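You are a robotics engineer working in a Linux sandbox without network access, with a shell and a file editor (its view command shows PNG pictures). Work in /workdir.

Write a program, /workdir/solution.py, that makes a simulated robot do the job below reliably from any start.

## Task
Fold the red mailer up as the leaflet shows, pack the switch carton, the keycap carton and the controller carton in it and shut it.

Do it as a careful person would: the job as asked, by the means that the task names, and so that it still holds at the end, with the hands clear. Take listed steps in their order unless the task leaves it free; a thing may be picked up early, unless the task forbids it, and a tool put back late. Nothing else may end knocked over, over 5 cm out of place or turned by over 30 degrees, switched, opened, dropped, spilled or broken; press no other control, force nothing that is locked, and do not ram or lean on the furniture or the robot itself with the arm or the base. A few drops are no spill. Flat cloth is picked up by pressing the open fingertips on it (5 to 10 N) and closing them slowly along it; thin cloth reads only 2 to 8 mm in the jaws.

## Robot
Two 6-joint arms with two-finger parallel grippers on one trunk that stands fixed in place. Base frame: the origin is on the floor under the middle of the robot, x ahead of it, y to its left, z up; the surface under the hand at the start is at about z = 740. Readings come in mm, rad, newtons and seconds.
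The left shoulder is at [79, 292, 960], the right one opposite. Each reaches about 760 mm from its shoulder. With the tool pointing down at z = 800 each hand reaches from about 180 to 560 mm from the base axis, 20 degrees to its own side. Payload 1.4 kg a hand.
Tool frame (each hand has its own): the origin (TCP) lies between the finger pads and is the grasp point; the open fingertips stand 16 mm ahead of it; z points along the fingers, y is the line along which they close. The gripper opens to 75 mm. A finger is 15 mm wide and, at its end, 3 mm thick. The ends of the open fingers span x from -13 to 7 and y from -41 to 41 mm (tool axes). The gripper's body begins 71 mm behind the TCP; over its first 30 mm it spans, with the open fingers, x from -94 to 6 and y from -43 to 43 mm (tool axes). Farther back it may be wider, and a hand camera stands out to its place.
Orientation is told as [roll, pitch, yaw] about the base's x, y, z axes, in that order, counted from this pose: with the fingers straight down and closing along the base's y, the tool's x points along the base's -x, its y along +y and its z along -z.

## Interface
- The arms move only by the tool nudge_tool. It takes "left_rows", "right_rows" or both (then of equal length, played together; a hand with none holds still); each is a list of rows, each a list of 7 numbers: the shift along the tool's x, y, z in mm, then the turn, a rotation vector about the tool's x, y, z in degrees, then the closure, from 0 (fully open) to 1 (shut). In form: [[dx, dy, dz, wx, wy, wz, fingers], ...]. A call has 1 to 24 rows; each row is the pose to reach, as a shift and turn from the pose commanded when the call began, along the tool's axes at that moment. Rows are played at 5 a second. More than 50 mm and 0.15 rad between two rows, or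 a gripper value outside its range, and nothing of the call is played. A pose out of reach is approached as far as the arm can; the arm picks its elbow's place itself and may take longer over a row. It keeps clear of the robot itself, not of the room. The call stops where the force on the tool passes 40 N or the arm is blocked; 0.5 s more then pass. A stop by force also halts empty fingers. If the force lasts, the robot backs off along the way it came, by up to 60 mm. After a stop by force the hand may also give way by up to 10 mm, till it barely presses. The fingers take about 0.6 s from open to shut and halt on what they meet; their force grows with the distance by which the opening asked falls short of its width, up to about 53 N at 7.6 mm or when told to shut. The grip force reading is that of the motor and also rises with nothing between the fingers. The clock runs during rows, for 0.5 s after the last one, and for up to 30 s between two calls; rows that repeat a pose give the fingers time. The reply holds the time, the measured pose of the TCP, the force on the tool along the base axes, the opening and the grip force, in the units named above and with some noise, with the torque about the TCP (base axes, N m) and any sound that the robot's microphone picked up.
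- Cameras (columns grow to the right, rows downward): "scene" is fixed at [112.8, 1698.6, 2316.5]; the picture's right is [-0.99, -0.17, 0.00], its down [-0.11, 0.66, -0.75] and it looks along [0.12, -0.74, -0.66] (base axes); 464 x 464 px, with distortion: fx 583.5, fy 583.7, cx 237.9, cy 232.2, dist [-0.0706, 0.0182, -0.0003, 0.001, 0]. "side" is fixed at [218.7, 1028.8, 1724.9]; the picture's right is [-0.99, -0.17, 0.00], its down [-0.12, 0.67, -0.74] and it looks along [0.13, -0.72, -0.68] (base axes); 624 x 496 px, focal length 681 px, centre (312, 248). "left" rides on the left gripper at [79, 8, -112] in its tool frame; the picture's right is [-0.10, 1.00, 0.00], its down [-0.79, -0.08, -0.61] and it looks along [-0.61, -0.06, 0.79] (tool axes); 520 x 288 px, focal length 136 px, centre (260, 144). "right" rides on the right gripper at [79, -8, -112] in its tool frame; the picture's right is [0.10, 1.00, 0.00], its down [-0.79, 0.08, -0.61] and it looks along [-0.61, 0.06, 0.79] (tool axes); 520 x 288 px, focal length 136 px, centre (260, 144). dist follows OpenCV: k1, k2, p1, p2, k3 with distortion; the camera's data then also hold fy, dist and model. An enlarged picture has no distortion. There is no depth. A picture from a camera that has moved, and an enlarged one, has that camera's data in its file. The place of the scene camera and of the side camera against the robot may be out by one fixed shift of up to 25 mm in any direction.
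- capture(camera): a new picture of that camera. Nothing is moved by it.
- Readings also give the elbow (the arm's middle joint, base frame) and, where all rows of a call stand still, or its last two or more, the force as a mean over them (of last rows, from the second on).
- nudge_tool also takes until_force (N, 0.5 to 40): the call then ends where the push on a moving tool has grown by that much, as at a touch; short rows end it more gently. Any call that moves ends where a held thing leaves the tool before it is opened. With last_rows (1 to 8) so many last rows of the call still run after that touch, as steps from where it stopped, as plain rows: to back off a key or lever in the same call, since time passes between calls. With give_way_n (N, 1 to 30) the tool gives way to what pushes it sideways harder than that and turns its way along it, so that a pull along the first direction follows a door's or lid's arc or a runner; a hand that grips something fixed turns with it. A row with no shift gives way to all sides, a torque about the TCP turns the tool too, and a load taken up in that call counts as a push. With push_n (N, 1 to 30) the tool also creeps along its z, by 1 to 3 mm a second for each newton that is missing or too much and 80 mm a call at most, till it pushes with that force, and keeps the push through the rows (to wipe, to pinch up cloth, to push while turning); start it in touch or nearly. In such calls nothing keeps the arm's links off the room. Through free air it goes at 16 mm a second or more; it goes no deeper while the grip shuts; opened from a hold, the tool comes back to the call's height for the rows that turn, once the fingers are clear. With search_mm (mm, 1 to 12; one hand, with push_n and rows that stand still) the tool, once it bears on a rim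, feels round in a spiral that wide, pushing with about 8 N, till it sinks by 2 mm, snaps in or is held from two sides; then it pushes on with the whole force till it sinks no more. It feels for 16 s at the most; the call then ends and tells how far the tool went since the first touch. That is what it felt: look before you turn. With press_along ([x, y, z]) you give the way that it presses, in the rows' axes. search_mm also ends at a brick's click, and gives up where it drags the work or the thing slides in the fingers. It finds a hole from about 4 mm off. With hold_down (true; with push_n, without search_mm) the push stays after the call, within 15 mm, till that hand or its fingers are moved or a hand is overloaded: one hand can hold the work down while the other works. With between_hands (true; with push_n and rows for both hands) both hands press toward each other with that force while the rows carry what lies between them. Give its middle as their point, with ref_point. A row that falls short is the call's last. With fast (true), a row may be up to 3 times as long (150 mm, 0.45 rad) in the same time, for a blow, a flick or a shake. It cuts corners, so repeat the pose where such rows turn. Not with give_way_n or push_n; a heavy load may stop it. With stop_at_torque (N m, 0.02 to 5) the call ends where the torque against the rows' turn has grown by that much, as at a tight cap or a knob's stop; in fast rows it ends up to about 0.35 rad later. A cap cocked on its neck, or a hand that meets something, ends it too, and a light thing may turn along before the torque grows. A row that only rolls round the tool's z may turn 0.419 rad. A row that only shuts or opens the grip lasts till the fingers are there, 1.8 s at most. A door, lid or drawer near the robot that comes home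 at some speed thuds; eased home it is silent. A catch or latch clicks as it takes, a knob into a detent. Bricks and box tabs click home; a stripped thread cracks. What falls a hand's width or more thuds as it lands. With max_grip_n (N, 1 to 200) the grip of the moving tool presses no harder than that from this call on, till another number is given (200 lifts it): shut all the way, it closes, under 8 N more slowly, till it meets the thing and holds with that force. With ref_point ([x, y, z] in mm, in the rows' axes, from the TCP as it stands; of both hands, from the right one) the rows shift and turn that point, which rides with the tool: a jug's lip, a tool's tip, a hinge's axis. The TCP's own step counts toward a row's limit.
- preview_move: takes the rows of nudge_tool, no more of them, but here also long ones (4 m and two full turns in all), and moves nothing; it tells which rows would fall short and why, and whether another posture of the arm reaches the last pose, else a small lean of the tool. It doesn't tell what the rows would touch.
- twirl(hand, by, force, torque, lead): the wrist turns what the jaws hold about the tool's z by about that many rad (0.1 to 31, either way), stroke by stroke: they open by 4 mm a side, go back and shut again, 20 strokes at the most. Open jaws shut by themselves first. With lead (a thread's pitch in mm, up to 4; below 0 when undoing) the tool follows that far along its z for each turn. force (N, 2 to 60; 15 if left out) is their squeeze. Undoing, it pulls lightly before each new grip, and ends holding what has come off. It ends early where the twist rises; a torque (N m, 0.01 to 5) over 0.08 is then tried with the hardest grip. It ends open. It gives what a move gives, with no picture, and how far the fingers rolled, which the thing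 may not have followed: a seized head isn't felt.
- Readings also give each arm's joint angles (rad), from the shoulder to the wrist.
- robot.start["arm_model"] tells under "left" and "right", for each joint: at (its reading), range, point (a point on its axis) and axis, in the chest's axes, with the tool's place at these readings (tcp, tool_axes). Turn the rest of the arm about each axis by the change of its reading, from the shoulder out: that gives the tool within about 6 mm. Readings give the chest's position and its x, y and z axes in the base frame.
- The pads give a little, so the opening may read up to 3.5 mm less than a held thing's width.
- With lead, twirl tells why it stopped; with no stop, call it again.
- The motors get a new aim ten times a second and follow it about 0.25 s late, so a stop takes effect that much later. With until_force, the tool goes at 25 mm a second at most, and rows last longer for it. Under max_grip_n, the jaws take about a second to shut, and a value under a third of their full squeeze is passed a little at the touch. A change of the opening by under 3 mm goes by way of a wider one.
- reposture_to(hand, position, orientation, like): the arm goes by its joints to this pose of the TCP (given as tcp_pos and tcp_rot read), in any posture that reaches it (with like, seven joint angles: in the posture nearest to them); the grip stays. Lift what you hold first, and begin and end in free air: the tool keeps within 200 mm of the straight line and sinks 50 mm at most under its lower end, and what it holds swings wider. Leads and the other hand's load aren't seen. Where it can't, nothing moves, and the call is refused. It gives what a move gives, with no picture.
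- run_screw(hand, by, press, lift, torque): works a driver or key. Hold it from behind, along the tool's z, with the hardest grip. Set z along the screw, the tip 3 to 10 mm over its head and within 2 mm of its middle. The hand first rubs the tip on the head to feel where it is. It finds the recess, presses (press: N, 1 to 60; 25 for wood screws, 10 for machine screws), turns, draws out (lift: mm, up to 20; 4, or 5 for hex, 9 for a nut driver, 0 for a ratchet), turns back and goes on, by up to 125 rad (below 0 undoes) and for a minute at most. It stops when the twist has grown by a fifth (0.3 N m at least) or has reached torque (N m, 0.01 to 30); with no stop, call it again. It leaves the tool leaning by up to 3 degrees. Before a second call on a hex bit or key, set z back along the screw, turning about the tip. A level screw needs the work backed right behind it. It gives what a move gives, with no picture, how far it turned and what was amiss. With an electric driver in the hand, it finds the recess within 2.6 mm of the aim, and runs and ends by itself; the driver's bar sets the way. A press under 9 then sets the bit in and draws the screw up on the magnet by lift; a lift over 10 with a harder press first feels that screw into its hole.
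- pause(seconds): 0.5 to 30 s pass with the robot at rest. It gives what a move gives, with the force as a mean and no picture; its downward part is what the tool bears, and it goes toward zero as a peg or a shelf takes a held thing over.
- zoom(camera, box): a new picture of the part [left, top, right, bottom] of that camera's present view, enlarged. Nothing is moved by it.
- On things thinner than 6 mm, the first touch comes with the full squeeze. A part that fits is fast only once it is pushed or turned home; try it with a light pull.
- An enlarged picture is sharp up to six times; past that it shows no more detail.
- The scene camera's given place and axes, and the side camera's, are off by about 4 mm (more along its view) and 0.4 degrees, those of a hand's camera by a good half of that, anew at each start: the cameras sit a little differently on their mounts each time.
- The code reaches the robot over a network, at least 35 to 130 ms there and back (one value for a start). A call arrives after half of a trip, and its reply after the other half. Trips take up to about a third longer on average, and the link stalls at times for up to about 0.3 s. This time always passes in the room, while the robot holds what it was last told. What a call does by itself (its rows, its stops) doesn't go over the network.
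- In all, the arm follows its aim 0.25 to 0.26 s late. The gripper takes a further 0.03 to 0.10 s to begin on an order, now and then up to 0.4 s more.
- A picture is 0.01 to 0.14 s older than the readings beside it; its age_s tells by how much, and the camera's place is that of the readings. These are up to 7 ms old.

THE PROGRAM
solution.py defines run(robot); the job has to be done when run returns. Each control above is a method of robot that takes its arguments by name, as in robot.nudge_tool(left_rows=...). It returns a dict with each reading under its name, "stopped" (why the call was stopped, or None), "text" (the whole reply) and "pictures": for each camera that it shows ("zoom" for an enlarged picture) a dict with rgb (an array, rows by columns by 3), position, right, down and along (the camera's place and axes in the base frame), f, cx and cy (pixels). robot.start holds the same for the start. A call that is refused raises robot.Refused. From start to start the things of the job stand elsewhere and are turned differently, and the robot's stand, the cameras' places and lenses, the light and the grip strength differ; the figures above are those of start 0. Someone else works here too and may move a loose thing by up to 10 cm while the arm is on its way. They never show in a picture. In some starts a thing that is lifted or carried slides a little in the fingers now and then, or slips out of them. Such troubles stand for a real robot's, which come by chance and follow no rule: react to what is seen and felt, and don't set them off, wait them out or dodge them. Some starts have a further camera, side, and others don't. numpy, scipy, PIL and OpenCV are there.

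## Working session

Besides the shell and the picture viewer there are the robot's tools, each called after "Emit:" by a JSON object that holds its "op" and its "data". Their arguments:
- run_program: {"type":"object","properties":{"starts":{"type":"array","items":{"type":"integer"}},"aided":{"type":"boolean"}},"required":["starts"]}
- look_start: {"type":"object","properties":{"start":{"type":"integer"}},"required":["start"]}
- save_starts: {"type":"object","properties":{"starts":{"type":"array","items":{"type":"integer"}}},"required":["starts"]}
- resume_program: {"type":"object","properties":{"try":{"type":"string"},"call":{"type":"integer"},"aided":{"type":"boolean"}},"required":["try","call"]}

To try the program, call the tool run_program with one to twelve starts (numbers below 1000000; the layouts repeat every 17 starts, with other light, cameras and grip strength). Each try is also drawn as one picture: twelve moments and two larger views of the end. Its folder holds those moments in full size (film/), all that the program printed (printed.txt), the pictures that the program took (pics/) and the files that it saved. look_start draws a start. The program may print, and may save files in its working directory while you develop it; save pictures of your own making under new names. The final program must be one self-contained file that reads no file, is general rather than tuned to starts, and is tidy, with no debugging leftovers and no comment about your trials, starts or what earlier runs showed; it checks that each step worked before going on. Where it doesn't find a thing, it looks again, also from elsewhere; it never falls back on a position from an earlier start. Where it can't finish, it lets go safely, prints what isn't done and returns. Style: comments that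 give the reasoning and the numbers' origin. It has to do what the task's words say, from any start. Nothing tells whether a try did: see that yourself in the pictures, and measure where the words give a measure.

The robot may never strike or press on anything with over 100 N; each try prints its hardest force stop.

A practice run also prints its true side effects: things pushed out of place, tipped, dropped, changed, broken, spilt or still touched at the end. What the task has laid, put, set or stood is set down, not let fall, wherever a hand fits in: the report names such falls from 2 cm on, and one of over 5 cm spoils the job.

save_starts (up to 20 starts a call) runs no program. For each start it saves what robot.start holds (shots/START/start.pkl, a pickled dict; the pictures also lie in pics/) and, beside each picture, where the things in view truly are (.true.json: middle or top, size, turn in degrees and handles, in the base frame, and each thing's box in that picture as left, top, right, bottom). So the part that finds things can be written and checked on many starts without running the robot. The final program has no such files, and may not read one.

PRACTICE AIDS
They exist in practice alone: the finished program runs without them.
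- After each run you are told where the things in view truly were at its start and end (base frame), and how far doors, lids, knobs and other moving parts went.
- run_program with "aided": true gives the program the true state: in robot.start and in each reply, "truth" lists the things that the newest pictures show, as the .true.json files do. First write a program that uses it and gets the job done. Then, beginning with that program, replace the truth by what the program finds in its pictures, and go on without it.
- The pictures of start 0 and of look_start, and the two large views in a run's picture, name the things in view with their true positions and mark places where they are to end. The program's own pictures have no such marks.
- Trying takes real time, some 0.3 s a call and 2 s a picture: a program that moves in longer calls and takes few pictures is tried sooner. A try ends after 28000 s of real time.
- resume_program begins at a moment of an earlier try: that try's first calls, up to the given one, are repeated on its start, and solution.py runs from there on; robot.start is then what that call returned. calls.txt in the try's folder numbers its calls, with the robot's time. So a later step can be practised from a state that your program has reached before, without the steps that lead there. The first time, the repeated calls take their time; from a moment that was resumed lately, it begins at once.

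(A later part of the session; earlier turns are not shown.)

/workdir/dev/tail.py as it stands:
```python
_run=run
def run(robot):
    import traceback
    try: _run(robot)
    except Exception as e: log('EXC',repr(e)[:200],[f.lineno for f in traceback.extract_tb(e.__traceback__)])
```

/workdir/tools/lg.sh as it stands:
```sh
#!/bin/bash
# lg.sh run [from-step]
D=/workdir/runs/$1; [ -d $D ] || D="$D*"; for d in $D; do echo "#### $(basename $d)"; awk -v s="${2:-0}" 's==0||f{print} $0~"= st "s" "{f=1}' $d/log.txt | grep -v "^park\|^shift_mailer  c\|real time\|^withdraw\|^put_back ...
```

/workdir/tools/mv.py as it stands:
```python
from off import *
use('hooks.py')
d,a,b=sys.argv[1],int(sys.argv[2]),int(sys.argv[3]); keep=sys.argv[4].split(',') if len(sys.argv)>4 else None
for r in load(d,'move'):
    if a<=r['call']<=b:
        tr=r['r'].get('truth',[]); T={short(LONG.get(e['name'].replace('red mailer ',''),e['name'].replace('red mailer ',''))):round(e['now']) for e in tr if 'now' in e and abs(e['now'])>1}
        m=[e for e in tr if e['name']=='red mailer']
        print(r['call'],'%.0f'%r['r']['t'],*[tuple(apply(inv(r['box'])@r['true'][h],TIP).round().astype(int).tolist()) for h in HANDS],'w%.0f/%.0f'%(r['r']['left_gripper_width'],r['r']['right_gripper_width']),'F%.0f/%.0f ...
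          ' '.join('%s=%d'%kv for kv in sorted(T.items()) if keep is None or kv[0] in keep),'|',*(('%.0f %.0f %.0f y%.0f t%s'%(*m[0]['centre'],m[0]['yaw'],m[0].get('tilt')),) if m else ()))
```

```bash
cd /workdir; cat src/b_arm.py; cat src/c_model.py
```

```text
# -------------------------------------------------------------------------------------------- arms

TOOL_DOWN = np.diag([-1.0, 1.0, -1.0])      # the attitude from which the readings count
TIP = np.array([1.0, 0.0, 16.0])            # middle of the shut fingers' flat end, tool frame
FULL_GAP = 75.0
JOINTS = [0, 1, 3, 4, 5, 6]                 # the third joint of the readings never moves
# Measured on the arms: how far friction leaves each joint behind its command (rad), and the
# joints' spring rates (N m per rad).
STICK = np.array([0.003, 0.0065, 0.005, 0.004, 0.004, 0.004])
SPRING = np.array([80.0, 80.0, 80.0, 10.0, 10.0, 10.0])
# An arm's errors, as their usual value and spread: for each joint an offset, a bend per N m of
# weight and a backlash; then the tool's pose on the wrist and the arm's pose on the trunk.
ERROR_MEAN = np.r_[np.zeros(6), 0, 0.001, 0, 0.006, 0.006, 0, 0, 0, 0, [0.001] * 3, np.zeros(12)]
ERROR_SPREAD = np.r_[np.radians([0.5, 0.7, 0.7, 1.4, 1.4, 1.4]), 0.0005, 0.001, 0.001, 0.004, 0.004, 0.003,
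                     [0.001] * 6, [0.7] * 3, np.radians([0.25] * 3), [2.0] * 3, np.radians([0.7, 0.7, 0.2])]
BACKLASH_TORQUE = np.array([1, 1, 1, 0.05, 0.03, 0.01])     # N m that take a joint's play up


def read_pose(reply, hand):
    return pose(reply[hand + '_tcp_pos'], Rotation.from_euler('xyz', reply[hand + '_tcp_rot']).as_matrix() @ TOOL_DOWN)


def camera_pose(picture):
    axes = np.c_[picture['right'], picture['down'], picture['along']]
    return pose(picture['position'], Rotation.from_matrix(axes).as_matrix())


class Chain:
    """The joints of one arm as robot.start describes them."""

    def __init__(self, model, chest):
        self.at = np.array(model['at'])[JOINTS]
        self.low, self.high = np.array(model['range'])[JOINTS].T
        self.points = np.array(model['point'])[JOINTS] + chest
        self.axes = np.array([unit(a) for a in np.array(model['axis'])[JOINTS]])
        self.tool = pose(model['tcp'] + chest, Rotation.from_matrix(np.transpose(model['tool_axes'])).as_matrix())

    def forward(self, q):
        """The tool's pose, its Jacobian and the places of the joints."""
        R, shift, places, axes = np.eye(3), ZERO, np.zeros((6, 3)), np.zeros((6, 3))
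        for i in range(6):
            places[i], axes[i] = R @ self.points[i] + shift, R @ self.axes[i]
            R = R @ rotation(self.axes[i] * (q[i] - self.at[i]))
            shift = places[i] - R @ self.points[i]
        T = pose(shift, R) @ self.tool
        return T, np.r_[np.cross(axes, T[:3, 3] - places).T, axes.T], places

    def inverse(self, T, q):
        """The joint angles near q for a tool pose, and by how much they miss it (1 rad as 200 mm)."""
        weight = np.array([1, 1, 1, 200, 200, 200.0])
        for _ in range(40):
            reached, J, _ = self.forward(q)
            miss, J = difference(T, reached) * weight, J * weight[:, None]
            if np.linalg.norm(miss) < 0.05:
                break
            step = np.linalg.solve(J.T @ J + 25 * np.eye(6), J.T @ miss)
            q = np.clip(q + step * min(1, 0.4 / np.abs(step).max()), self.low, self.high)
        return q, np.linalg.norm(miss)


class Arm:
    """Where a soft arm truly is for its readings, and what to command to bring it somewhere."""

    def __init__(self, hand, start):
        self.chain = Chain(start['arm_model'][hand], np.array(start['chest position']))
        self.errors = ERROR_MEAN
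        self.q = self.chain.at
        self.camera = inv(read_pose(start, hand)) @ camera_pose(start['pictures'][hand])
        self.gap = FULL_GAP
        self.settle(read_pose(start, hand))

    def settle(self, command):
        """Take the present pose as the aim, as the robot does after a stop."""
        self.command, self.aim, self.load = command, self.true_pose(), np.zeros(6)
        self.q_aim, self.trailing = self.q, np.zeros(6)

    def weight_torque(self, q):
        """N m on each joint, for upper arm, forearm, wrist and gripper of 1.5, 1, 0.8 and 0.9 kg."""
        T, J, at = self.chain.forward(q)
        links = ((1, 1.5, (at[1] + at[2]) / 2), (2, 1.0, (at[2] + at[3]) / 2),
                 (3, 0.8, at[4]), (5, 0.9, (2 * at[5] + T[:3, 3]) / 3))
        return np.array([sum(kg * np.cross(middle - at[i], [0, 0, -0.00981]) @ J[3:, i]
                             for joint, kg, middle in links if joint >= i) for i in range(6)])

    @staticmethod
    def bend(errors, torque):
        return errors[:6] + errors[6:12] * torque + errors[12:18] * np.tanh(torque / BACKLASH_TORQUE)

    def mount(self, errors):
        return pose(self.chain.points[0]) @ twist(errors[24:]) @ pose(-self.chain.points[0])

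    def pose_with(self, errors, q, torque):
        return self.mount(errors) @ self.chain.forward(q + self.bend(errors, torque))[0] @ twist(errors[18:24])

    def true_pose(self, q=None):
        q = self.q if q is None else q
        return self.pose_with(self.errors, q, self.weight_torque(q))

    def tip(self):
        return apply(self.true_pose(), TIP)

    def readings_for(self, T, guess):
        wanted = inv(self.mount(self.errors)) @ T @ inv(twist(self.errors[18:24]))
        q, miss = self.chain.inverse(wanted, guess + self.errors[:6])
        return q - self.bend(self.errors, self.weight_torque(q)), miss

    def plan(self, T, load):
        """The command that brings the tool truly to T while it exerts a force and a moment at TIP."""
        q, miss = self.readings_for(T, self.q_aim)
        if miss > 2:
            raise Trouble('a pose is out of reach')
        tool, J, _ = self.chain.forward(q)
        at_tip = np.r_[J[:3] + np.cross(J[3:].T, tool[:3, :3] @ TIP).T, J[3:]]
        self.trailing = np.clip(self.trailing + (q - self.q_aim) / 0.004, -1, 1)
        self.aim, self.load, self.q_aim = T, load, q
        self.command = self.chain.forward(q + at_tip.T @ load / 1000 / SPRING + STICK * self.trailing)[0]
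        return self.command


# A waypoint: the tool's point `part` goes to `place` with the attitude `turn` and exerts `force`
# there; `gap` is the opening (None: as before) and `also` holds further pairs of force and part.
# Waypoints are written for the right hand in the mailer's frame and mirrored for the left hand.
Way = namedtuple('Way', 'place turn force part gap also', defaults=(ZERO, TIP, None, ()))
Row = namedtuple('Row', 'pose load gap')
# The frame of a mailer that lies square in front of the robot, with its origin under the trunk.
AHEAD = on_table(0, 0, -90)


def held(lean=0, pitch=0, yaw=0):
    """The right hand's attitude. All 0: fingers down, their wide back toward the lid, closing along u.

    lean tips the wrist outward, pitch tips it toward the robot, yaw turns the fingers' back inward.
    """
    return ry(lean) @ rx(pitch) @ rz(yaw) @ np.array([[0, -1, 0], [-1, 0, 0], [0, 0, -1.0]])


def shifted(way, shift, force=ZERO):
    return way._replace(place=np.add(way.place, shift), force=force, also=())


class Rig:
    """The robot, and what is known of the things in front of it."""

    def __init__(self, robot):
        self.robot = robot
        self.arm = {hand: Arm(hand, robot.start) for hand in HANDS}
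        self.box = AHEAD        # the mailer's frame
        self.fold = {}          # crease angles; those not named are flat
        self.cartons = {}       # name -> pose of each carton that is not packed yet
        self.doubted = []       # places where a carton was sought in vain
        self.packed = set()     # the cartons that were set down in the tray
        self.carrying = None    # how the carton in the fingers was taken
        self.shots = []         # the pictures of the last look
        self.clicked = False
        self.read(robot.start)

    def read(self, reply):
        if 'left_tcp_pos' in reply:
            self.reply = reply
            for hand, arm in self.arm.items():
                arm.q = np.array(reply[hand + '_joint angles'])[JOINTS]
        self.clicked |= 'click' in reply['text']
        return reply

    def call(self, control, **arguments):
        try:
            return self.read(getattr(self.robot, control)(**arguments))
        except self.robot.Refused as refusal:
            raise Trouble(f'{control} was refused: {refusal}') from refusal

    def width(self, hand):
        return self.reply[hand + '_gripper_width']

    def off_aim(self, hand):
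        return self.arm[hand].tip() - apply(self.arm[hand].aim, TIP)

    def resolve(self, hand, way, frame=None):
        """A waypoint as the TCP's pose in the base frame and the force and moment at TIP."""
        frame = self.box if frame is None else frame
        M, Y = frame[:3, :3] @ np.diag([SIDE[hand], 1, 1]), np.diag([1, SIDE[hand], 1])
        R = M @ way.turn @ Y
        load = sum(np.r_[M @ force, np.cross(R @ Y @ (part - TIP), M @ force)]
                   for force, part in ((way.force, way.part), *way.also))
        return Row(pose(frame[:3, 3] + M @ way.place - R @ Y @ way.part, R), load, way.gap)

    def legs(self, hand, ways, frame=None):
        """For each waypoint the rows that lead to it: 35 mm, 0.11 rad, 3 N or 12 mm of opening a row."""
        arm = self.arm[hand]
        last, legs = Row(arm.aim, arm.load, arm.gap), []
        for way in ways:
            goal = way if isinstance(way, Row) else self.resolve(hand, way, frame)
            goal = goal._replace(gap=last.gap if goal.gap is None else goal.gap)
            step = difference(goal.pose, last.pose)
            effort = np.linalg.norm((goal.load - last.load) * [1, 1, 0.6, 0.005, 0.005, 0.005])
            count = int(np.ceil(max(1, np.linalg.norm(step[:3]) / 35 + effort / 3,
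                                    np.linalg.norm(step[3:]) / 0.11 + effort / 4, abs(goal.gap - last.gap) / 12)))
            legs.append([Row(blend(last.pose, goal.pose, s), last.load + s * (goal.load - last.load),
                             last.gap + s * (goal.gap - last.gap)) for s in np.arange(1, count + 1) / count])
            last = goal
        return legs

    def move(self, hand, *ways, **options):
        self.move_both({hand: ways}, **options)

    def mirror(self, *ways, **options):
        self.move_both({hand: ways for hand in HANDS}, **options)

    def move_both(self, ways, frame=None, in_step=False, **options):
        """Each hand follows its waypoints; in step, they pass each pair of them at the same moment."""
        legs = {hand: self.legs(hand, ways[hand], frame) for hand in ways}
        if in_step:
            counts = [max(map(len, pair)) for pair in zip(*legs.values())]
            legs = {hand: [[leg[-(-(i + 1) * len(leg) // n) - 1] for i in range(n)] for leg, n in zip(legs[hand], counts)]
                    for hand in legs}
        self.play({hand: sum(legs[hand], []) for hand in legs}, **options)

    def swing(self, hand, way, frame=None):
        """Go through free air by the joints; near the end of the reach a straight line may leave it."""
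        arm, goal = self.arm[hand], self.resolve(hand, way, frame)
        turns = arm.readings_for(goal.pose, arm.chain.at)[0] - arm.q_aim
        shares = np.linspace(0, 1, 2 + int(np.abs(turns).max() / 0.1))[1:-1]
        self.move(hand, *[goal._replace(pose=arm.true_pose(arm.q_aim + s * turns)) for s in shares], goal, goal)

    def grip(self, hands, gap, force=200, rows=4):
        """Set the opening where the hands stand; the squeeze stays limited to `force` from here on."""
        self.play({hand: [Row(self.arm[hand].aim, self.arm[hand].load, gap)] * rows for hand in hands}, max_grip_n=force)

    def play(self, paths, **options):
        """Send rows to the robot. They are all planned first, so nothing moves if one is out of reach."""
        arms = {hand: copy(self.arm[hand]) for hand in paths}
        steps = []
        for i in range(max(map(len, paths.values()))):
            rows = {hand: path[min(i, len(path) - 1)] for hand, path in paths.items()}
            before = {hand: arm.command for hand, arm in arms.items()}
            jumps = np.array([difference(arm.plan(*rows[hand][:2]), before[hand]) for hand, arm in arms.items()])
            parts = 1 + int((np.linalg.norm(jumps.reshape(-1, 2, 3), axis=2) / [49, 0.147]).max())    # a row's limits
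            steps += [{hand: (blend(before[hand], arm.command, (k + 1) / parts), rows[hand].gap)
                       for hand, arm in arms.items()} for k in range(parts)]
        for first in range(0, len(steps), 24):
            self.send(steps[first:first + 24], options)
        for hand, arm in arms.items():
            arm.q, arm.gap = self.arm[hand].q, paths[hand][-1].gap
            self.arm[hand] = arm

    def send(self, steps, options):
        arguments = {}
        for hand in steps[0]:
            moves = [(inv(self.arm[hand].command) @ step[hand][0], step[hand][1]) for step in steps]
            arguments[hand + '_rows'] = [np.r_[T[:3, 3], np.degrees(rotation_vector(T[:3, :3])),
                                               np.clip(1 - gap / FULL_GAP, 0, 1)].tolist() for T, gap in moves]
        reply = self.call('nudge_tool', **arguments, **options)
        for hand, (command, gap) in steps[-1].items():
            self.arm[hand].command, self.arm[hand].gap = command, gap
        if reply['stopped'] or 'out of reach' in reply['text']:
            for hand, arm in self.arm.items():
                arm.settle(read_pose(reply, hand))
            raise Trouble(reply['stopped'] or 'a hand fell short of its pose')

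    def resync(self, hand):
        """Rows count from the robot's own command, which a stop leaves some millimetres from the
        readings. A move to an absolute pose makes that command known again."""
        command = self.arm[hand].command
        self.call('reposture_to', hand=hand, position=command[:3, 3].tolist(), like=list(self.reply[hand + '_joint angles']),
                  orientation=Rotation.from_matrix(command[:3, :3] @ TOOL_DOWN).as_euler('xyz').tolist())

    def wait(self, seconds):
        self.call('pause', seconds=seconds)

    def shot(self, hand, box=None):
        """A picture from a hand's camera, or an enlarged part of it."""
        if box is None:
            picture = self.call('capture', camera=hand)['pictures'][hand]
        else:
            picture = self.call('zoom', camera=hand, box=box)['pictures']['zoom']
        return Shot(picture, self.arm[hand].true_pose() @ self.arm[hand].camera)


# -------------------------------------------------------------------------------------- the mailer
# The mailer's frame: origin on the table under the middle of the base, u to the right, v toward
# the lid, z up. The outlines are those of the flat blank, measured in pictures of it.

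CARD = 3.0      # thickness; the creases lie in the middle of it
# A panel hangs on its parent by a crease through `at`, square to the direction `out`.
Panel = namedtuple('Panel', 'parent at out outline')


def panels():
    def symmetric(half):
        return half + [(-u, v) for u, v in half[::-1]]

    def flipped(points, along_u, along_v=1):
        return [(u * along_u, v * along_v) for u, v in points][::along_u * along_v]

    table = {
        'base': (None, None, None, symmetric([(93, -51.5), (93, 51.5)])),
        'front': ('base', (0, -51.5), (0, -1),
                  symmetric([(0, -98.6), (5.6, -100), (9.6, -104), (11, -109.4), (90, -109.4), (90, -51.5)])),
        'back': ('base', (0, 51.5), (0, 1), symmetric([(90, 51.5), (90, 110)])),
        'lid': ('back', (0, 110), (0, 1), symmetric([(82.3, 110), (82.3, 209.6)])),
        'tuck': ('lid', (0, 209.6), (0, 1),
                 symmetric([(77.3, 209.6), (77.3, 240), (75.6, 248.3), (70.8, 255.3), (63.8, 259.9), (55.5, 261.6)]))}
    ear = [(90, 55), (133, 55), (137.4, 59.3), (137.4, 91.7), (112.8, 105.9), (90, 107.4)]
    for hand, s in SIDE.items():
        for name, parent, u, outline in (
                ('outer', 'base', 93, flipped([(93, -51.5), (99, -53), (151.3, -53), (151.3, 53), (99, 53), (93, 51.5)], s)),
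                ('top', hand + ' outer', 151.3, flipped([(151.3, -48.9), (158.1, -48.7), (158.1, 48.7), (151.3, 48.9)], s)),
                ('inner', hand + ' top', 158.1, flipped([(158.1, -48.7), (214, -45.5), (214, 45.5), (158.1, 48.7)], s)),
                ('front ear', 'front', 90, flipped(ear, s, -1)),
                ('back ear', 'back', 90, flipped(ear, s)),
                ('wing', 'lid', 82.3, flipped([(82.3, 113.4), (90.4, 114.2), (97.5, 117.3), (104.9, 122.4), (115, 132.1),
                                               (123, 142.5), (131, 155), (131, 186), (82.3, 203.2)], s))):
            table[f'{hand} {name}'] = (parent, (u * s, 0), (s, 0), outline)
    return {name: Panel(*entry[:3], np.array([(u, v, 0.0) for u, v in entry[3]])) for name, entry in table.items()}


PANELS = panels()


def crease(name):
    """A point of a crease and its axis, in the flat blank."""
    panel = PANELS[name]
    return np.array([*panel.at, CARD / 2]), np.array([panel.out[1], -panel.out[0], 0.0])


def panel_poses(fold):
    """For each panel, what takes its points from the flat blank to the folded mailer."""
    poses = {'base': np.eye(4)}
    for name, panel in list(PANELS.items())[1:]:
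        point, axis = crease(name)
        poses[name] = poses[panel.parent] @ about(point, rotation(axis * np.radians(fold.get(name, 0))))
    return poses


def carried_by(name):
    return [name] + [moved for child, panel in PANELS.items() if panel.parent == name for moved in carried_by(child)]


def rim_points(spacing=4):
    """Points along all outlines: the number of their panel, their place and the outward direction."""
    points = []
    for index, panel in enumerate(PANELS.values()):
        for a, b in zip(panel.outline, np.roll(panel.outline, -1, 0)):
            count = int(np.linalg.norm(b - a) / spacing)
            points += [(index, a + (b - a) * (i + 0.5) / count, np.cross(unit(b - a), [0, 0, 1])) for i in range(count)]
    return map(np.array, zip(*points))


RIM_PANEL, RIM, RIM_OUT = rim_points()
RIM_MOVED_BY = {name: np.isin(np.array(list(PANELS))[RIM_PANEL], carried_by(name)) for name in PANELS}


def place_rim(poses, points):
    T = np.array(list(poses))[RIM_PANEL]
    return np.einsum('nij,nj->ni', T[:, :3, :3], points) + T[:, :3, 3]
```

```bash
cd /workdir; awk '/shutting the lid/{f=1} /- the job/{f=0} f' runs/080_start0/solution.py | head -120; W=260 tools/lg.sh 080_start0 14; W=260 tools/lg.sh 080_start9 14
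```

```text
# -------------------------------------------------------------------------------- shutting the lid
# `ajar` is the lid's angle over the tray. Tuck and wings spring back to about 50 degrees, so each of
# them has to be held while it goes in: the wings first, as they meet the walls first.

def on_wing(fold, wing, down=0, slant=28, pull=0, **rest):
    panel = panel_poses({**fold, 'right wing': wing})['right wing']
    return pinching(panel, (113, 172, CARD / 2), slant, force=(0, -pull, -down), **rest)


def fold_tuck(rig):
    """Take the tuck from its side and turn it square, while the left hand steadies the lid by its wing."""
    lid, tuck, wing = (rig.fold.get(name, 0) for name in ('lid', 'tuck', 'left wing'))

    def bent(angle, give=0):
        return {**rig.fold, 'tuck': angle, 'lid': lid - give}

    def on_tuck(fold, pull=0, **rest):
        return pinching(panel_poses(fold)['tuck'], (57, 234, CARD / 2), 22, force=(0, pull, 0), **rest)

    rig.move_both({'right': [Way((200, 20, 190), held(40, 0, 60), gap=45), *[on_tuck(bent(tuck), out=out) for out in (75, 35, 0)]],
                   'left': [Way((200, 10, 160), held(35, 0, 60), gap=45), *[on_wing(rig.fold, wing, out=out) for out in (55, 25, 0)]]})
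    rig.grip(HANDS, 0, 40)
    # The lid is drawn back a little meanwhile, so that its own crease does not take a set.
    up = [bent(angle, 6 * (angle / 93) ** 2) for angle in np.linspace(tuck, 93, 7)[1:]]
    rig.move_both({'right': [on_tuck(fold, min(1, fold['tuck'] / 20)) for fold in up],
                   'left': [on_wing(fold, wing, 3) for fold in up]}, in_step=True)
    rig.wait(2)
    down = bent(72, 3), bent(52)
    rig.move_both({'right': [on_tuck(fold) for fold in down], 'left': [on_wing(fold, wing, 3) for fold in down]}, in_step=True)
    rig.move_both({'right': [on_tuck(bent(52), out=out, gap=22) for out in (0, 35, 75)],
                   'left': [on_wing(rig.fold, wing, out=out, gap=22) for out in (0, 25, 55)]}, max_grip_n=200)
    rig.fold['tuck'] = 50


def astride(ajar, tuck, on_lid, on_tuck, u, lean, wider=0):
    """The open fingers over the tuck's crease, their tips so far from it on the lid and on the tuck."""
    poses, edge = panel_poses({'back': 90, 'lid': 90 - ajar, 'tuck': tuck}), PANELS['tuck'].at[1]
    far, near = apply(poses['lid'], (u, edge - on_lid, 0)), apply(poses['tuck'], (u, edge + on_tuck, 0))
    span = far - near
    return Way((far + near) / 2 - wider / 2 * unit(span), rx(np.degrees(np.arctan2(span[2], span[1]))) @ held(lean, 0, 90),
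               part=(4, 0, 16), gap=np.linalg.norm(span) + wider)


def on_ridge(ajar, down=0, above=0, tuck=55):
    return shifted(astride(ajar, tuck, 12, 18, 15, np.interp(ajar, [35, 60], [40, 58])), (0, 0, above), (0, 0, -down))


def squeezing(ajar, tuck, moment, above=0, wider=0):
    """Closing the fingers folds the tuck under the lid; together they put this moment on the lid's crease."""
    on_tuck, on_lid = np.interp(tuck, [55, 118], [40, 33]), np.interp(tuck, [50, 110], [25, 31])
    depth = PANELS['tuck'].at[1] - PANELS['lid'].at[1]
    near = 163 * np.clip((tuck - 52) / 41, 0, 1) / on_tuck
    far = max(0, moment - near * (on_tuck + depth * cos(tuck))) / (depth - on_lid)
    way = astride(ajar, tuck, on_lid, on_tuck, 5, np.interp(tuck / 2 - ajar, [-30, 10], [58, 40]), wider)
    return shifted(way, (0, 0, above), rx(tuck - ajar) @ [0, 0, -near] + rx(-ajar) @ [0, 0, -far])


def on_lid(ajar, pitch, gap, force, above=0):
    """The far finger alone on the lid."""
    return Way(on_panel({'back': 90, 'lid': 90 - ajar}, 'lid', (5, 178.6, 0)) + [0, 0, above], rx(pitch) @ held(40, 0, 90),
               rx(-ajar) @ [0, 0, -force], (4, -gap / 2, 16), gap)


def shut_lid(rig):
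    """Lead both wings in between the side walls, then the tuck behind the front wall, and press the lid home."""
    back, wings = rig.fold['back'], {hand: rig.fold.get(f'{hand} wing', 0) for hand in HANDS}

    def carried(ajar, down=3, pull=1, **rest):
        upright = np.interp(ajar, [75, 97], [89, back])
        return on_wing({'back': upright, 'lid': 180 - ajar - upright}, 91, down, 28 + max(0, 74 - ajar), pull, **rest)

    def let_go(outs):
        return [carried(54, 0, 0, out=out, gap=14) for out in outs]

    rig.move_both({hand: [Way((200, 10, 160), held(35, 0, 60), gap=45),
                          *[on_wing(rig.fold, wings[hand], out=out) for out in (55, 25, 0)]] for hand in HANDS})
    rig.grip(HANDS, 0, 35)
    rig.move_both({hand: [on_wing(rig.fold, angle, 2) for angle in np.linspace(wings[hand], 91, 6)[1:]] for hand in HANDS},
                  in_step=True)
    rig.mirror(*map(carried, (90, 82, 75)))
    # From here on the hands cannot turn with the lid, so the wings swivel in a light grip. They are
    # caught between the walls below 61 degrees; one hand or the other keeps the lid under that.
    rig.grip(HANDS, 0, 6, 2)
    rig.mirror(*map(carried, (70, 65, 60, 54)))
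    rig.move('left', *let_go((0, 25, 60)), Way((170, -70, 150), held(45, 35, 50), gap=28), on_ridge(55, 0, 45, 80),
             on_ridge(60, 0, 18), on_ridge(60, 0, 6), on_ridge(60, 1), on_ridge(60, 3.5))
    rig.move('right', *let_go((0, 25, 55)), max_grip_n=200)
    wall = WALL_TOP, held(22, 12)
    rig.move_both({'left': [on_ridge(*step) for step in ((58, 6), (54, 5), (48, 3.5), (42, 3))],
                   'right': [Way((150, -60, 130), held(15, 50, 5), gap=0), Way((110, -30, 105), wall[1])]})
    rig.move('right', *land(*wall, 20))
    # At 118 degrees the tuck's edge passes inside the front wall.
    rig.move('left', squeezing(45, 55, 0, 5, -20), squeezing(45, 55, 60, 2), squeezing(45, 55, 100),
             *[squeezing(45, tuck, 170) for tuck in (65, 80, 95, 107, 118)])
    rig.move('left', *[squeezing(*step, 260) for step in ((40, 118), (35, 118), (31, 118), (27, 116), (22, 112))])
    rig.move('left', *[on_lid(*step) for step in ((21, 20, 48, 4), (19, 5, 60, 5), (10, 3, 60, 7), (0, 0, 60, 8), (-2, 0, 60, 9))])
    rig.wait(SETTLE)
    rig.move('left', *[on_lid(0, 0, 60, 0, above) for above in (0, 15, 50)])
    rig.move('right', *unpin(*wall))
    rig.fold.update({'back': 90, 'lid': 90, 'tuck': 90, 'left wing': 90, 'right wing': 90})


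#### 080_start0

fold_tuck  c327  > c330 [0.023 @428 -1 -88 tuck=49/50? rw=3/4 [st15
XX shut_lid  call 347 stopped in row 9 (left hand): the held thing left the tool;) > c356 [0.008 @368 9 -86 lid=11/10? tuck=77/76? lw=47/50 rw=27/52
drag  c359  > c366 [0.064, 0.047 @472 -8 -87 rw=27/52
drag  c369  > c372 [0.056 @504 -6 -86 rw=27/52
drag  c375  > c378 [0.045 @538 -0 -88 rw=27/52
drag  c381  > c384 [0.029 @566 3 -90 lid=3/10? rw=27/52
drag  c387  > c390 [0.036 @598 11 -92 lid=3/10? rw=27/52
XX drag  call 390 a pose is out of reach) > c399 [0.044 @596 12 -92 rw=27/52
XX drag  call 399 a pose is out of reach) > c408 [0.044 @596 11 -92 rw=27/52
XX drag  call 408 a pose is out of reach) > c417 [0.046 @595 11 -92 back=83/91? rw=27/52
XX drag  call 417 a pose is out of reach) > c426 [0.046 @595 10 -92 back=83/91? rw=27/52
XX drag  call 426 a pose is out of reach) > c435 [0.045 @595 11 -92 back=83/91? rw=27/52
XX drag  call 435 a pose is out of reach) > c444 [0.045 @595 10 -92 back=84/91? rw=27/52
XX drag  call 444 a pose is out of reach) > c453 [0.044 @595 11 -92 back=83/91? rw=27/52
XX drag  call 453 a pose is out of reach) > c462 [0.045 @595 10 -92 back=83/91? rw=27/52
XX drag  call 462 a pose is out of reach) > c471 [0.046 @595 10 -92 back=84/91? rw=27/52

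#### 080_start9
```

```bash
cd /workdir; cat src/h_tray.py
```

```text
# ------------------------------------------------------------------------------- folding the tray
# Measured on the card: a crease yields at about 190 N mm (front and back wall), 175 (lid), 163 (tuck),
# 110 (side wall) and 95 (wing). It goes to 140 degrees at most and springs back to about half of its
# farthest angle, so walls and ears are bent all the way and then rest at a little over 80 degrees.

FRONT_CREASE = crease('front')[0]
SETTLE = 4      # seconds for which a crease is held at its farthest


def pinching(panel, point, slant, out=0, lean=90, **rest):
    """The fingers on both faces of a panel. They reach in from its side, slanted toward its crease;
    `out` draws them back along themselves."""
    return Way(apply(panel, np.add(point, (out * cos(slant), out * sin(slant), 0))),
               panel[:3, :3] @ rz(slant) @ held(lean), **rest)


def lift_back(rig):
    """Raise the back wall from the table, with the lid as its lever.

    No finger fits under flat card, so the right one presses against the far edge of the lid's wing
    and takes it up by friction. That lasts to 40 degrees and leaves the lid 8 degrees up, enough to
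    get under it for two further passes. The left hand holds the blank down.
    """
    def push(back, turn, along, part, lift=None, reach=196):
        place = on_panel({'back': back, 'lid': np.interp(back, [0, 14, 25], [0, 10, 9])}, 'right wing', (103, reach, CARD))
        out = unit((place - crease('back')[0]) * [0, 1, 1])
        lift = np.interp(back, [0, 14, 25], [0, 2, 1.5]) if lift is None else lift
        # The wing's edge is slanted, so a part of the push goes sideways.
        return Way(place, turn, -along * (out + [0.3 * out[1], 0, 0]) + lift * np.cross([1, 0, 0], out), part)

    low, steep, upright = held(8, 18, -10), held(15, 10, -10), held(20)
    end, shank = np.array([6, 0, 13]), np.array([6, 0, 2])
    middle, flap = ((5, -20, CARD), held(30, 0, 90)), ((142, 15, CARD), held(35, -5))
    angle = rig.fold.get('back', 0)
    rig.move('right', Way((190, 170, 110), held(12, 15), gap=0))
    if angle < 28:
        behind = [Way((106, 215, 60), low, part=end), Way((105, 206, 9), low, part=end)]
        rig.move_both({'right': behind, 'left': pin(*middle, 18)})
        if angle < 6:
            rig.move('right', Way((105, 203, CARD), low, (0, 0, -1), end),
                     *[Way((103, 196, CARD), low, force, end) for force in ((-0.5, -2, -1), (-1.2, -4.5, -1))],
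                     *[push(back, held(8, max(18, back + 14), -10), 4.5, end)
                       for back in (0, 1, *range(2, 18, 2), 18, 21, 24, 27, 31, 35, 39)],
                     shifted(push(39, held(8, 45, -10), 0, end), (5, 15, 10)), *behind)
        rig.move('right', Way((103, 196, 19), low, (-1, -3, 0), shank),
                 *[push(back, low, 4, shank) for back in (10, 14, 18, 24, 30, 38, 46)],
                 *[push(back, steep, max(0, (78 - back) / 8), shank) for back in range(54, 95, 8)],
                 *[push(back, steep, 0, shank, 0, reach) for back, reach in ((80, 196), (65, 199), (50, 204), (27, 212))])
        angle = 35
        # The lid is about to swing over the base, so the left hand moves out to the side flap.
        rig.move('left', Way(np.add(middle[0], (0, 0, 37)), middle[1]), *land(*flap, 18, 37))
    else:
        rig.move_both({'right': [shifted(push(angle - 8, steep, 0, shank, 0, 210), (u, 0, 0)) for u in (60, 0)],
                       'left': pin(*flap, 18)})
    rig.move('right', *[push(back, steep, np.interp(back, [60, 80], [2, 0]), shank, (back - angle + 8) / 42)
                        for back in np.linspace(angle - 8, 90, 8)],
             *[push(back, upright, 0, (6, 0, 15), reach=184) for back in (100, 110, 120, 130, 140, 144)])
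    rig.wait(SETTLE)
    rig.move('right', *[push(back, upright, 0, (6, 0, 15), 0, 184) for back in (130, 115, 100, 85, 70, 60)])
    rig.move_both({'right': [Way((200, 110, 140), upright), Way((200, -20, 140), upright)], 'left': unpin(*flap)})
    rig.fold.update({'back': 81, 'right wing': 8})


def start_front(rig):
    """Lift the front wall's edge off the table: hold that wall down and tip the rest up by the lid."""
    start, lid = rig.fold['back'], rig.fold.get('lid', 0)

    def hold(tipped, back, pull=0, **rest):
        # The wing is taken a little bent, which keeps the wrist off its limit.
        panel = about(FRONT_CREASE, rx(tipped)) @ panel_poses({'back': back, 'lid': lid, 'right wing': 17})['right wing']
        return pinching(panel, (110, 170, CARD / 2), 30, force=pull * panel[:3, 1], part=ZERO, **rest)

    aside, wall = Way((230, 0, 160), held(25, 5, 60), gap=45), ((40, -72, CARD), held(35, 22, 90))
    rig.move_both({'right': [aside, *[hold(0, start, out=out) for out in (70, 45, 20, 0, 0)]],
                   'left': [Way((100, -90, 70), wall[1]), *land(*wall, 15)]})
    rig.grip(['right'], 0, 25, 2)
    # The back crease is opened meanwhile, or the lid would come over the left hand.
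    rig.move('right', *[hold(tipped, np.interp(tipped, [0, 55], [start, 55]), min(3, tipped / 4.3))
                        for tipped in (5, 13, 20, 30, 40, 48, 55)])
    rig.wait(SETTLE)
    rig.move('right', hold(45, 58, 2), hold(35, 61, 1), hold(25, 63))
    rig.move('left', *unpin(*wall)[:3], Way((120, -90, 90), wall[1]))
    rig.move('right', hold(12, 64), hold(0, 65), hold(0, 65))
    rig.grip(['right'], 45, rows=2)
    rig.move('right', hold(0, 65, out=30), hold(0, 65, out=60), aside)
    rig.fold.update(front=24, back=66)


def raise_front(rig):
    """Wedge a finger under the front wall and bend the wall inward, over the finger that holds the base."""
    start, base = rig.fold['front'], ((28, 22, CARD), held(22, 6, 90))

    def push(angle, moment=0, along=0):
        pitch = np.interp(angle, [35, 70, 95, 125], [28, 18, 20, 45])
        out, inward = rx(-angle) @ [0, -1, 0], rx(-angle) @ [0, 0, 1]
        # While the finger's face (14 degrees off its axis) is steeper than the wall, it bears on the wall's edge.
        wedge = max(0, 104 - pitch - angle)
        tip = FRONT_CREASE + [27, 0, 0] + (58 - 14 * cos(wedge)) * out - (CARD / 2 + 14 * sin(wedge)) * inward
        return Way(tip, held(43, pitch, 90), moment / (58 if wedge > 2 else 43) * inward - along * out, (1, -2.2, 16))

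    rig.move_both({'right': [shifted(push(start), shift) for shift in [(50, -20, 80)] * 10 + [(8, -16, 14), (0, -9, 0)]],
                   'left': pin(*base, 21)})
    angles = [*np.arange(start, 58, 10), *[angle for angle in (65, 75, 85, 95, 105, 117, 129, 141) if angle > start]]
    rig.move_both({'right': [push(angle, min(270, 9 * (angle - start)), np.interp(angle, [25, 55, 75], [2, 1.5, 0]))
                             for angle in angles],
                   'left': [Way(*base, (0, -2, -21), sole(base[1]))]})
    rig.wait(5 * SETTLE)
    rig.move_both({'right': [push(130, 200), push(115, 130), push(100, 60), push(85), push(72), Way((72, -100, 110), held(30, 15, 90))],
                   'left': [Way(*base, (0, 0, -19), sole(base[1]))] * 9 + unpin(*base)})
    rig.fold['front'] = 82


def behind_lid(rig, back, force=0, out=0):
    """A finger behind the lid, next to its wing. The lid's crease gives 2.5 degrees for each newton."""
    place = on_panel({'back': back, 'lid': rig.fold.get('lid', 0) + 2.5 * force}, 'lid', (92 + out, 172, -2.5))
    return Way(place, rx(np.interp(back, [75, 110, 140], [-5, 12, 22])) @ held(62, 0, 90), rx(back) @ [0, 0, force])


def raise_back(rig):
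    """Bend the back wall all the way inward once more: it was drawn outward while the front wall was lifted."""
    start, flap = rig.fold['back'], ((142, 5, CARD), held(35))
    rig.move_both({'right': [Way((230, 20, 130), held(45, 5, 60)), behind_lid(rig, start - 6, out=65), behind_lid(rig, start - 6)],
                   'left': pin(*flap, 18)})
    rig.move('right', *[behind_lid(rig, back, 2.6 * (back - start) / (140 - start)) for back in np.linspace(start, 142, 8)])
    rig.wait(SETTLE)
    rig.move('right', *[behind_lid(rig, back, max(0, (back - 82) / 25)) for back in (130, 115, 100, 85, 72)])
    rig.move_both({'right': [behind_lid(rig, 72, out=65), Way((230, 0, 150), held(25, 5, 50))], 'left': unpin(*flap)})
    rig.fold['back'] = 82


def fold_ears(rig, hand):
    """Turn the two ears of one side inward, each with a fingertip that goes round its crease."""
    def push(end, angle, force=0, radius=34):
        normal = np.array([sin(angle), end * cos(angle), 0])
        place = np.array([90 + radius * cos(angle), end * (53 - radius * sin(angle)), 13]) + 5 * normal
        return Way(place, held(40, np.interp(angle, [40, 120], [0, 18]) * (end > 0), -62), -force * normal)

    base, turn = ((25, 12, CARD), held(25, 17, 90)), held(40, 0, -62)
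    holding = pin(*base, 19)
    for name, end in ((f'{hand} back ear', 1), (f'{hand} front ear', -1)):
        if rig.fold.get(name, 0) < 74:
            rig.move_both({hand: [Way((185, 40 * end, 90), turn), Way((160, 70 * end, 35), turn), push(end, -18, radius=38)],
                           OTHER[hand]: holding})
            holding = holding[-1:]
            rig.move(hand, *[push(end, angle, 2.2) for angle in (10, 30, 50, 70, 90, 110, 125, 141)])
            rig.wait(SETTLE)
            rig.move(hand, push(end, 125, 1.4), push(end, 105, 0.6), push(end, 85), push(end, 60), Way((150, 25 * end, 30), turn))
            rig.fold[name] = 80
    rig.move_both({hand: [Way((185, -30, 100), turn)], OTHER[hand]: unpin(*base)})


def side_stands(rig, hand):
    return rig.fold.get(f'{hand} outer', 0) > 82


def shift_mailer(rig, goal):
    """Bring the mailer to a pose: by its right side wall once that is finished, else under the fingertips."""
    def astride(above, gap=None):
        return Way((89.8, -25, 32 + above), held(0, 27), gap=gap)

    if not side_stands(rig, 'right'):
        drag(rig, goal)
        return
    rig.move('right', shifted(astride(70, 28), (30, -20, 0)), astride(45), astride(0), astride(0))
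    rig.grip(['right'], 0, 25)
    start, rig.box = rig.box, goal
    rig.move('right', *[rig.resolve('right', astride(0), blend(start, goal, share)) for share in (0.25, 0.5, 0.75, 1, 1, 1)])
    rig.move('right', astride(0, 28), astride(45), shifted(astride(70), (30, -20, 0)), max_grip_n=200)


def on_side(rig, hand, above=0, press=0, gap=None, tipped=0):
    """The fingers astride a side of the tray, be it two ears or a finished wall, with their tips on the card.
    The pitch keeps their back off the lid. `tipped` turns the tray about that side's crease."""
    tip = about(np.array([93.0, 0, 0]), ry(tipped))
    place = 89.8 if side_stands(rig, hand) else 94, 13, CARD + above
    return Way(apply(tip, place), tip[:3, :3] @ held(0, 38), (0, 0, -press), (6, 0, 16), gap)


def hold_side(rig, hand):
    """Take the tray by one side, so that the other hand can work on the opposite one.

    A side wall closes only if front and back stand at 83 degrees or more; else the ears' corners are in
    its way. The front wall is nudged up to where it can rest. The back wall cannot rest that steeply,
    so it is held upright while its ear is clamped. The lid's wing is then brushed back, out of the flap's way.
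    """
    def before_front(angle, force=0):
        out, inward = rx(-angle) @ [0, -1, 0], rx(-angle) @ [0, 0, 1]
        return Way(FRONT_CREASE + [50, 0, 0] + 44 * out - CARD / 2 * inward, held(35, 20, 90), force * inward, (1, -2.2, 16))

    def before_wing(v, force=0, out=0):
        return Way((114 + out, v, 120 + out / 2), rx(15) @ held(62, 0, 90), (0, force, 0))

    on, other = partial(on_side, rig, hand), OTHER[hand]
    rig.move(hand, shifted(on(85, gap=30), (25, -30, 0)), *[on(above) for above in (65, 13, 7, 3.5)], on(0, 2), on(0, 18))
    if side_stands(rig, hand):
        rig.grip([hand], 0, 40)
        return
    aside, in_front = Way((240, 20, 110), held(50, 5, 80)), shifted(before_front(55), (110, -25, 60))
    rig.move(other, in_front, shifted(before_front(55), (20, -10, 10)),
             *[before_front(*step) for step in ((58, 0), (75, 0.5), (85, 1.2), (90, 1.5), (90, 1.5), (84, 0.6), (76, 0), (62, 0))],
             in_front, aside, behind_lid(rig, 60, out=65),
             *[behind_lid(rig, *step) for step in ((60, 0), (72, 0.3), (80, 0.5), (85, 0.6), (85, 0.6))])
    rig.grip([hand], 0, 40)
    rig.move(other, behind_lid(rig, 76), behind_lid(rig, 76, out=65), before_wing(25, out=45), before_wing(25),
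             before_wing(45, 0.3), *[before_wing(61, 0.7)] * 2, before_wing(45), before_wing(35, out=60))


FLAP_V, FLAP_TURN = -8, held(55, 26)


def under_flap(angle, force=2):
    """A finger on the outer wall's part of a side flap."""
    out, inward = ry(-angle) @ [1, 0, 0], ry(-angle) @ [0, 0, 1]
    return Way([93, FLAP_V, CARD / 2] + 44 * out - 3.5 * inward, FLAP_TURN, force * (inward - 0.35 * out))


def raise_flap(rig, hand):
    """Stand a side flap up. To get a finger under it, the other hand tips the tray by 8 degrees."""
    def at(u, z, force=ZERO):
        return Way((u, FLAP_V, z), FLAP_TURN, force)

    other = OTHER[hand]
    rig.move_both({hand: [at(255, 80), at(245, 15), at(245, 15)], other: [on_side(rig, other, 0, 6, tipped=8)]})
    rig.move(hand, at(195, 9))
    # Leaning 2 degrees the other way, that hand then keeps the whole base down.
    rig.move_both({hand: [at(190, 20)], other: [on_side(rig, other, 0, 10), on_side(rig, other, 0, 18, tipped=-2)]})
    rig.move(hand, at(180, 30, (-0.7, 0, 0.5)), at(155, 36, (-1, 0, 0.3)), *map(under_flap, (50, 65, 80, 88)))


def roll_side(rig, hand):
    """Raise one side flap, roll it over the ears and press it down inside till its tabs click."""
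    def straddle(upper, lower, force):
        """One finger bends the inner wall, the other one keeps the outer wall up (90 N mm) against that."""
        upper, lower = (np.array([u, FLAP_V, z]) for u, z in (upper, lower))
        span = upper - lower
        gap, keep = np.linalg.norm(span), max(0, (90 + np.cross(upper - [93, 0, CARD / 2], force)[1]) / lower[2])
        return Way(upper, held(np.degrees(np.arctan2(span[2], -span[0])), 26), force, (1, gap / 2, 16), gap,
                   [((-keep, 0, 0), (1, -gap / 2, 16))])

    def rolled(angle, low):
        top = np.array([np.interp(angle, [0, 90], [93, 86]), 0, np.interp(angle, [0, 90], [66, 60])])
        out, inward = ry(-angle) @ [0, 0, 1], ry(-angle) @ [-1, 0, 0]
        return straddle((top + 42 * out - np.interp(angle, [45, 150], [3.5, 1.5]) * inward)[::2], (95, low), 2.6 * inward)

    other = OTHER[hand]
    hold_side(rig, other)
    raise_flap(rig, hand)
    rig.move(hand, straddle((96, 102), (130, 50), (-1, 0, 0)), straddle((80, 101), (113, 48), (-1.5, 0, -0.5)),
             *[rolled(*step) for step in ((45, 42), (70, 42), (90, 42), (110, 40), (130, 32))])
    # The fingers end astride the double wall and squeeze it. Leaning inward, they shear the inner wall down.
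    astride, rig.clicked = Way((89.6, FLAP_V + 6, 14), held(0, 26)), False
    rig.move(hand, rolled(150, 25), *[shifted(astride, (-10, 0, 0), (-1, 0, -1))._replace(gap=32)] * 2)
    rig.move(hand, shifted(astride, (-6, 0, 0))._replace(gap=0), *[astride] * 3, max_grip_n=40)
    for grip, lean, down in ((5, -5, 0), (5, -5, 12), (20, -6, 24), (20, -10, 24)):
        if not rig.clicked:
            rig.move(hand, Way(astride.place, held(lean, 26), (0, 0, -down)), max_grip_n=grip)
    rig.move(hand, astride, astride._replace(gap=26), shifted(astride, (0, -28, 66)), Way((130, -50, 110), held(10, 20)))
    rig.move(other, on_side(rig, other, 0, 2), on_side(rig, other, 2, gap=26), on_side(rig, other, 65),
             shifted(on_side(rig, other, 85), (25, -30, 0)), max_grip_n=200)
    rig.fold.update({f'{hand} {name}': angle for name, angle in
                     (('outer', 90), ('top', 81), ('inner', 99), ('front ear', 90), ('back ear', 90))}, front=84, back=86)
```

```bash
cd /workdir; python3 tools/mv.py 080_start0 330 348 back,lid,tuck,lw,rw; ls runs/080_start0 runs/080_start0/pics | head -40; cat tools/x5.py tools/full.py tools/trace.py tools/tail.py
```

```text
331 636 (-113, 65, 118) (111, 64, 121) w45/46 F-1/-1 rw=4 | 436 -6 741 y-88 t0
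332 638 (-113, 65, 122) (111, 64, 122) w2/2 F0/-0 lw=-2 rw=4 | 436 -6 742 y-88 t0
333 642 (-83, 35, 123) (82, 35, 124) w2/2 F0/2 lw=90 rw=90 tuck=50 | 437 -5 742 y-89 t0
334 644 (-82, 5, 110) (82, 5, 110) w2/2 F5/3 lw=91 rw=90 | 436 -6 741 y-89 t0
335 645 (-83, 5, 110) (82, 5, 109) w3/3 F4/5 lw=90 rw=90 | 436 -6 741 y-89 t0
336 646 (-81, -9, 96) (81, -8, 95) w3/3 F6/6 lw=91 rw=90 | 436 -6 741 y-89 t0
337 652 (-14, -5, 168) (82, -8, 95) w26/3 F-0/5 back=91 lid=27 lw=84 rw=90 tuck=46 | 437 -6 741 y-89 t0
338 654 (-13, 1, 151) (82, -8, 95) w29/3 F4/2 lid=27 lw=84 rw=90 tuck=46 | 437 -6 741 y-89 t0
339 655 (-14, 2, 150) (82, -64, 102) w29/14 F3/-3 lid=26 lw=84 rw=82 tuck=52 | 436 -6 741 y-89 t0
340 658 (-12, -9, 138) (111, -31, 104) w29/0 F5/-0 lid=29 lw=85 rw=82 tuck=88 | 436 -6 741 y-89 t0
341 661 (-12, -11, 138) (92, -18, 60) w29/0 F5/20 lid=30 lw=85 rw=83 tuck=86 | 436 -6 741 y-89 t0
342 664 (0, -4, 116) (91, -18, 59) w35/0 F4/20 lid=29 lw=85 rw=83 tuck=131 | 434 -5 741 y-88 t0
343 666 (1, 0, 107) (91, -18, 59) w40/0 F5/20 lid=30 lw=86 rw=83 tuck=144 | 434 -5 741 y-88 t0
344 669 (3, -6, 89) (91, -18, 59) w61/0 F16/20 back=91 lid=25 lw=81 rw=80 tuck=106 | 434 -5 741 y-88 t0
346 675 (-9, -22, 108) (88, -22, 60) w61/0 F-3/21 back=91 lid=12 lw=59 rw=76 tuck=111 | 407 1 744 y-74 t2
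347 678 (-4, -44, 116) (114, -31, 168) w59/0 F-0/-0 back=91 lid=9 lw=50 rw=52 tuck=79 | 378 4 743 y-87 t1
348 679 (-4, -45, 116) (115, -31, 168) w75/0 F1/-0 back=91 lid=10 lw=50 rw=52 tuck=76 | 378 4 741 y-87 t0
runs/080_start0:
calls.txt
film
film.png
log.txt
pics
printed.txt
rec.pkl
solution.py
st_1.pkl
st_10.pkl
st_11.pkl
st_12.pkl
st_13.pkl
st_14.pkl
st_15.pkl
st_2.pkl
st_3.pkl
st_4.pkl
st_5.pkl
st_6.pkl
st_7.pkl
st_8.pkl
st_9.pkl

runs/080_start0/pics:
000_left.json
000_left.png
000_right.json
000_right.png
000_scene.json
000_scene.png
000_side.json
000_side.png
001_left.json
001_left.png
002_right.json
002_right.png
006_zoom.json
006_zoom.png
_play=Rig.play
def play(s,paths,**o):
    try: _play(s,paths,**o)
    finally:
        if DEV.get('tag') in DEV.get('watch',()):
            peek(s,(0,10,70),150)
            for h in paths: st(s,h,DEV['calls'])
Rig.play=play
_full=run
def run(robot):
    if robot.start['t']<1:
        DEV['watch']=('lead_wings_in','shut_lid'); return _full(robot)
    _carry.__defaults__=(1,)
    rig=restore(robot); DEV['until']=18; DEV['watch']=('fold_wings','lead_wings_in','shut_lid')
    go_on(rig,DEV['step'])

def true_box():
    m=DEV['truth'].get('red mailer'); return None if m is None else on_table(*m['centre'][:2],m['yaw'])
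def box_err(rig):
    B=true_box(); return '' if B is None else 'err %.0f %.0f %.1f'%(*(rig.box-B)[:2,3],wrapped(yaw_of(rig.box)-yaw_of(B)))
_solve=solve_errors
def solve_errors(rig,views):
    o=_solve(rig,views)
    if o[2].max()>4: log('  solve',len(views),o[2])
    return o
_centre=centre_camera
def centre_camera(rig,hand):
    o=_centre(rig,hand)
    if not o: log('  centre failed',hand)
    return o
_blank=view_blank
def view_blank(rig,hand):
    o=_blank(rig,hand)
    if o is None: log('  no blank',hand,DEV['calls'])
    return o
_fit=fit_mailer
def fit_mailer(*a):
    o=_fit(*a); DEV.setdefault('wrong',[]).append(round(float(o[0]),3)); return o
def looked(rig,r,ranges):
    T=true_fold(); w=DEV.pop('wrong',None); fresh={LONG.get(k,k) for k in DEV['fresh']}
    s=' '.join('%s=%.0f%s'%(short(k),rig.fold.get(k,0),'/%.0f%s'%(T[k],'' if k in fresh else '?') if k in T else '') for k in PANELS if k in ranges and (abs(rig.fold.get(k,0))>3 or abs(T.get(k,0))>3) or abs(rig.fold.get(k,0)-T.get(k,rig.fold.get(k,0)))>7)
    return '%s @%.0f %.0f %.0f %s | %s'%(w,*rig.box[:2,3],yaw_of(rig.box),box_err(rig),s)
def carton_err(rig,name):
    e=DEV['truth'].get(name+' carton')
    if e is None or name not in rig.cartons: return ''
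    c=rig.cartons[name]; return '%s %.0f %.0f (%.0f %.0f %.0f)'%(name[0],*c[:2,3],*(c[:2,3]-e['centre'][:2]),(yaw_of(c)+90-e['yaw']+90)%180-90)
def packed_at(rig,name):
    e=DEV['truth'].get(name+' carton'); B=true_box()
    return '' if e is None else '%s uvz %s yaw %.0f tilt %s'%(name,apply(inv(B),e['centre']).round(),wrapped(2*(e['yaw']-yaw_of(B)-90))/2,e.get('tilt'))
traced('calibrate',lambda rig,r:box_err(rig))
traced('look',looked)
traced('survey',lambda rig,r,names:' '.join(carton_err(rig,n) for n in names))
traced('pick',lambda rig,r,name,*a:'p%d w%.1f %s'%(r.pitch,rig.width(r.hand),carton_err(rig,name)))
for _n in('park','shift_mailer','slide_nearer','lift_back','start_front','raise_front','raise_back','fold_ears','fold_tuck','fold_wings','lead_wings_in','shut_lid','withdraw','put_back','pack'): traced(_n)
traced('roll_side',lambda rig,r,h:'click' if rig.clicked else '')
_in_tray=in_tray
def in_tray(rig,name):
    o=_in_tray(rig,name)
    if o or name not in rig.cartons: log('  in_tray',o,packed_at(rig,name))
    return o
_carry=carry_out
def carry_out(rig,step,*a):
    c=DEV['calls']; _carry(rig,step,*a)
    if not a:
        DEV['step']=DEV.get('step',0)+1
        if DEV['calls']>c: save(rig,str(DEV['step']))
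        if DEV['step']==DEV.get('until'): raise SystemError('until')
def go_on(rig,first):
    DEV['step']=first; _list=list(plan(rig))
    for step in _list[first:]: carry_out(rig,step)

_run=run
def run(robot):
    t0=time.time()
    try: _run(robot)
    except Exception as e: log('EXC',repr(e)[:200],[(f.name,f.lineno) for f in traceback.extract_tb(e.__traceback__)])
    log('real time',time.time()-t0,'cpu',time.process_time())
```

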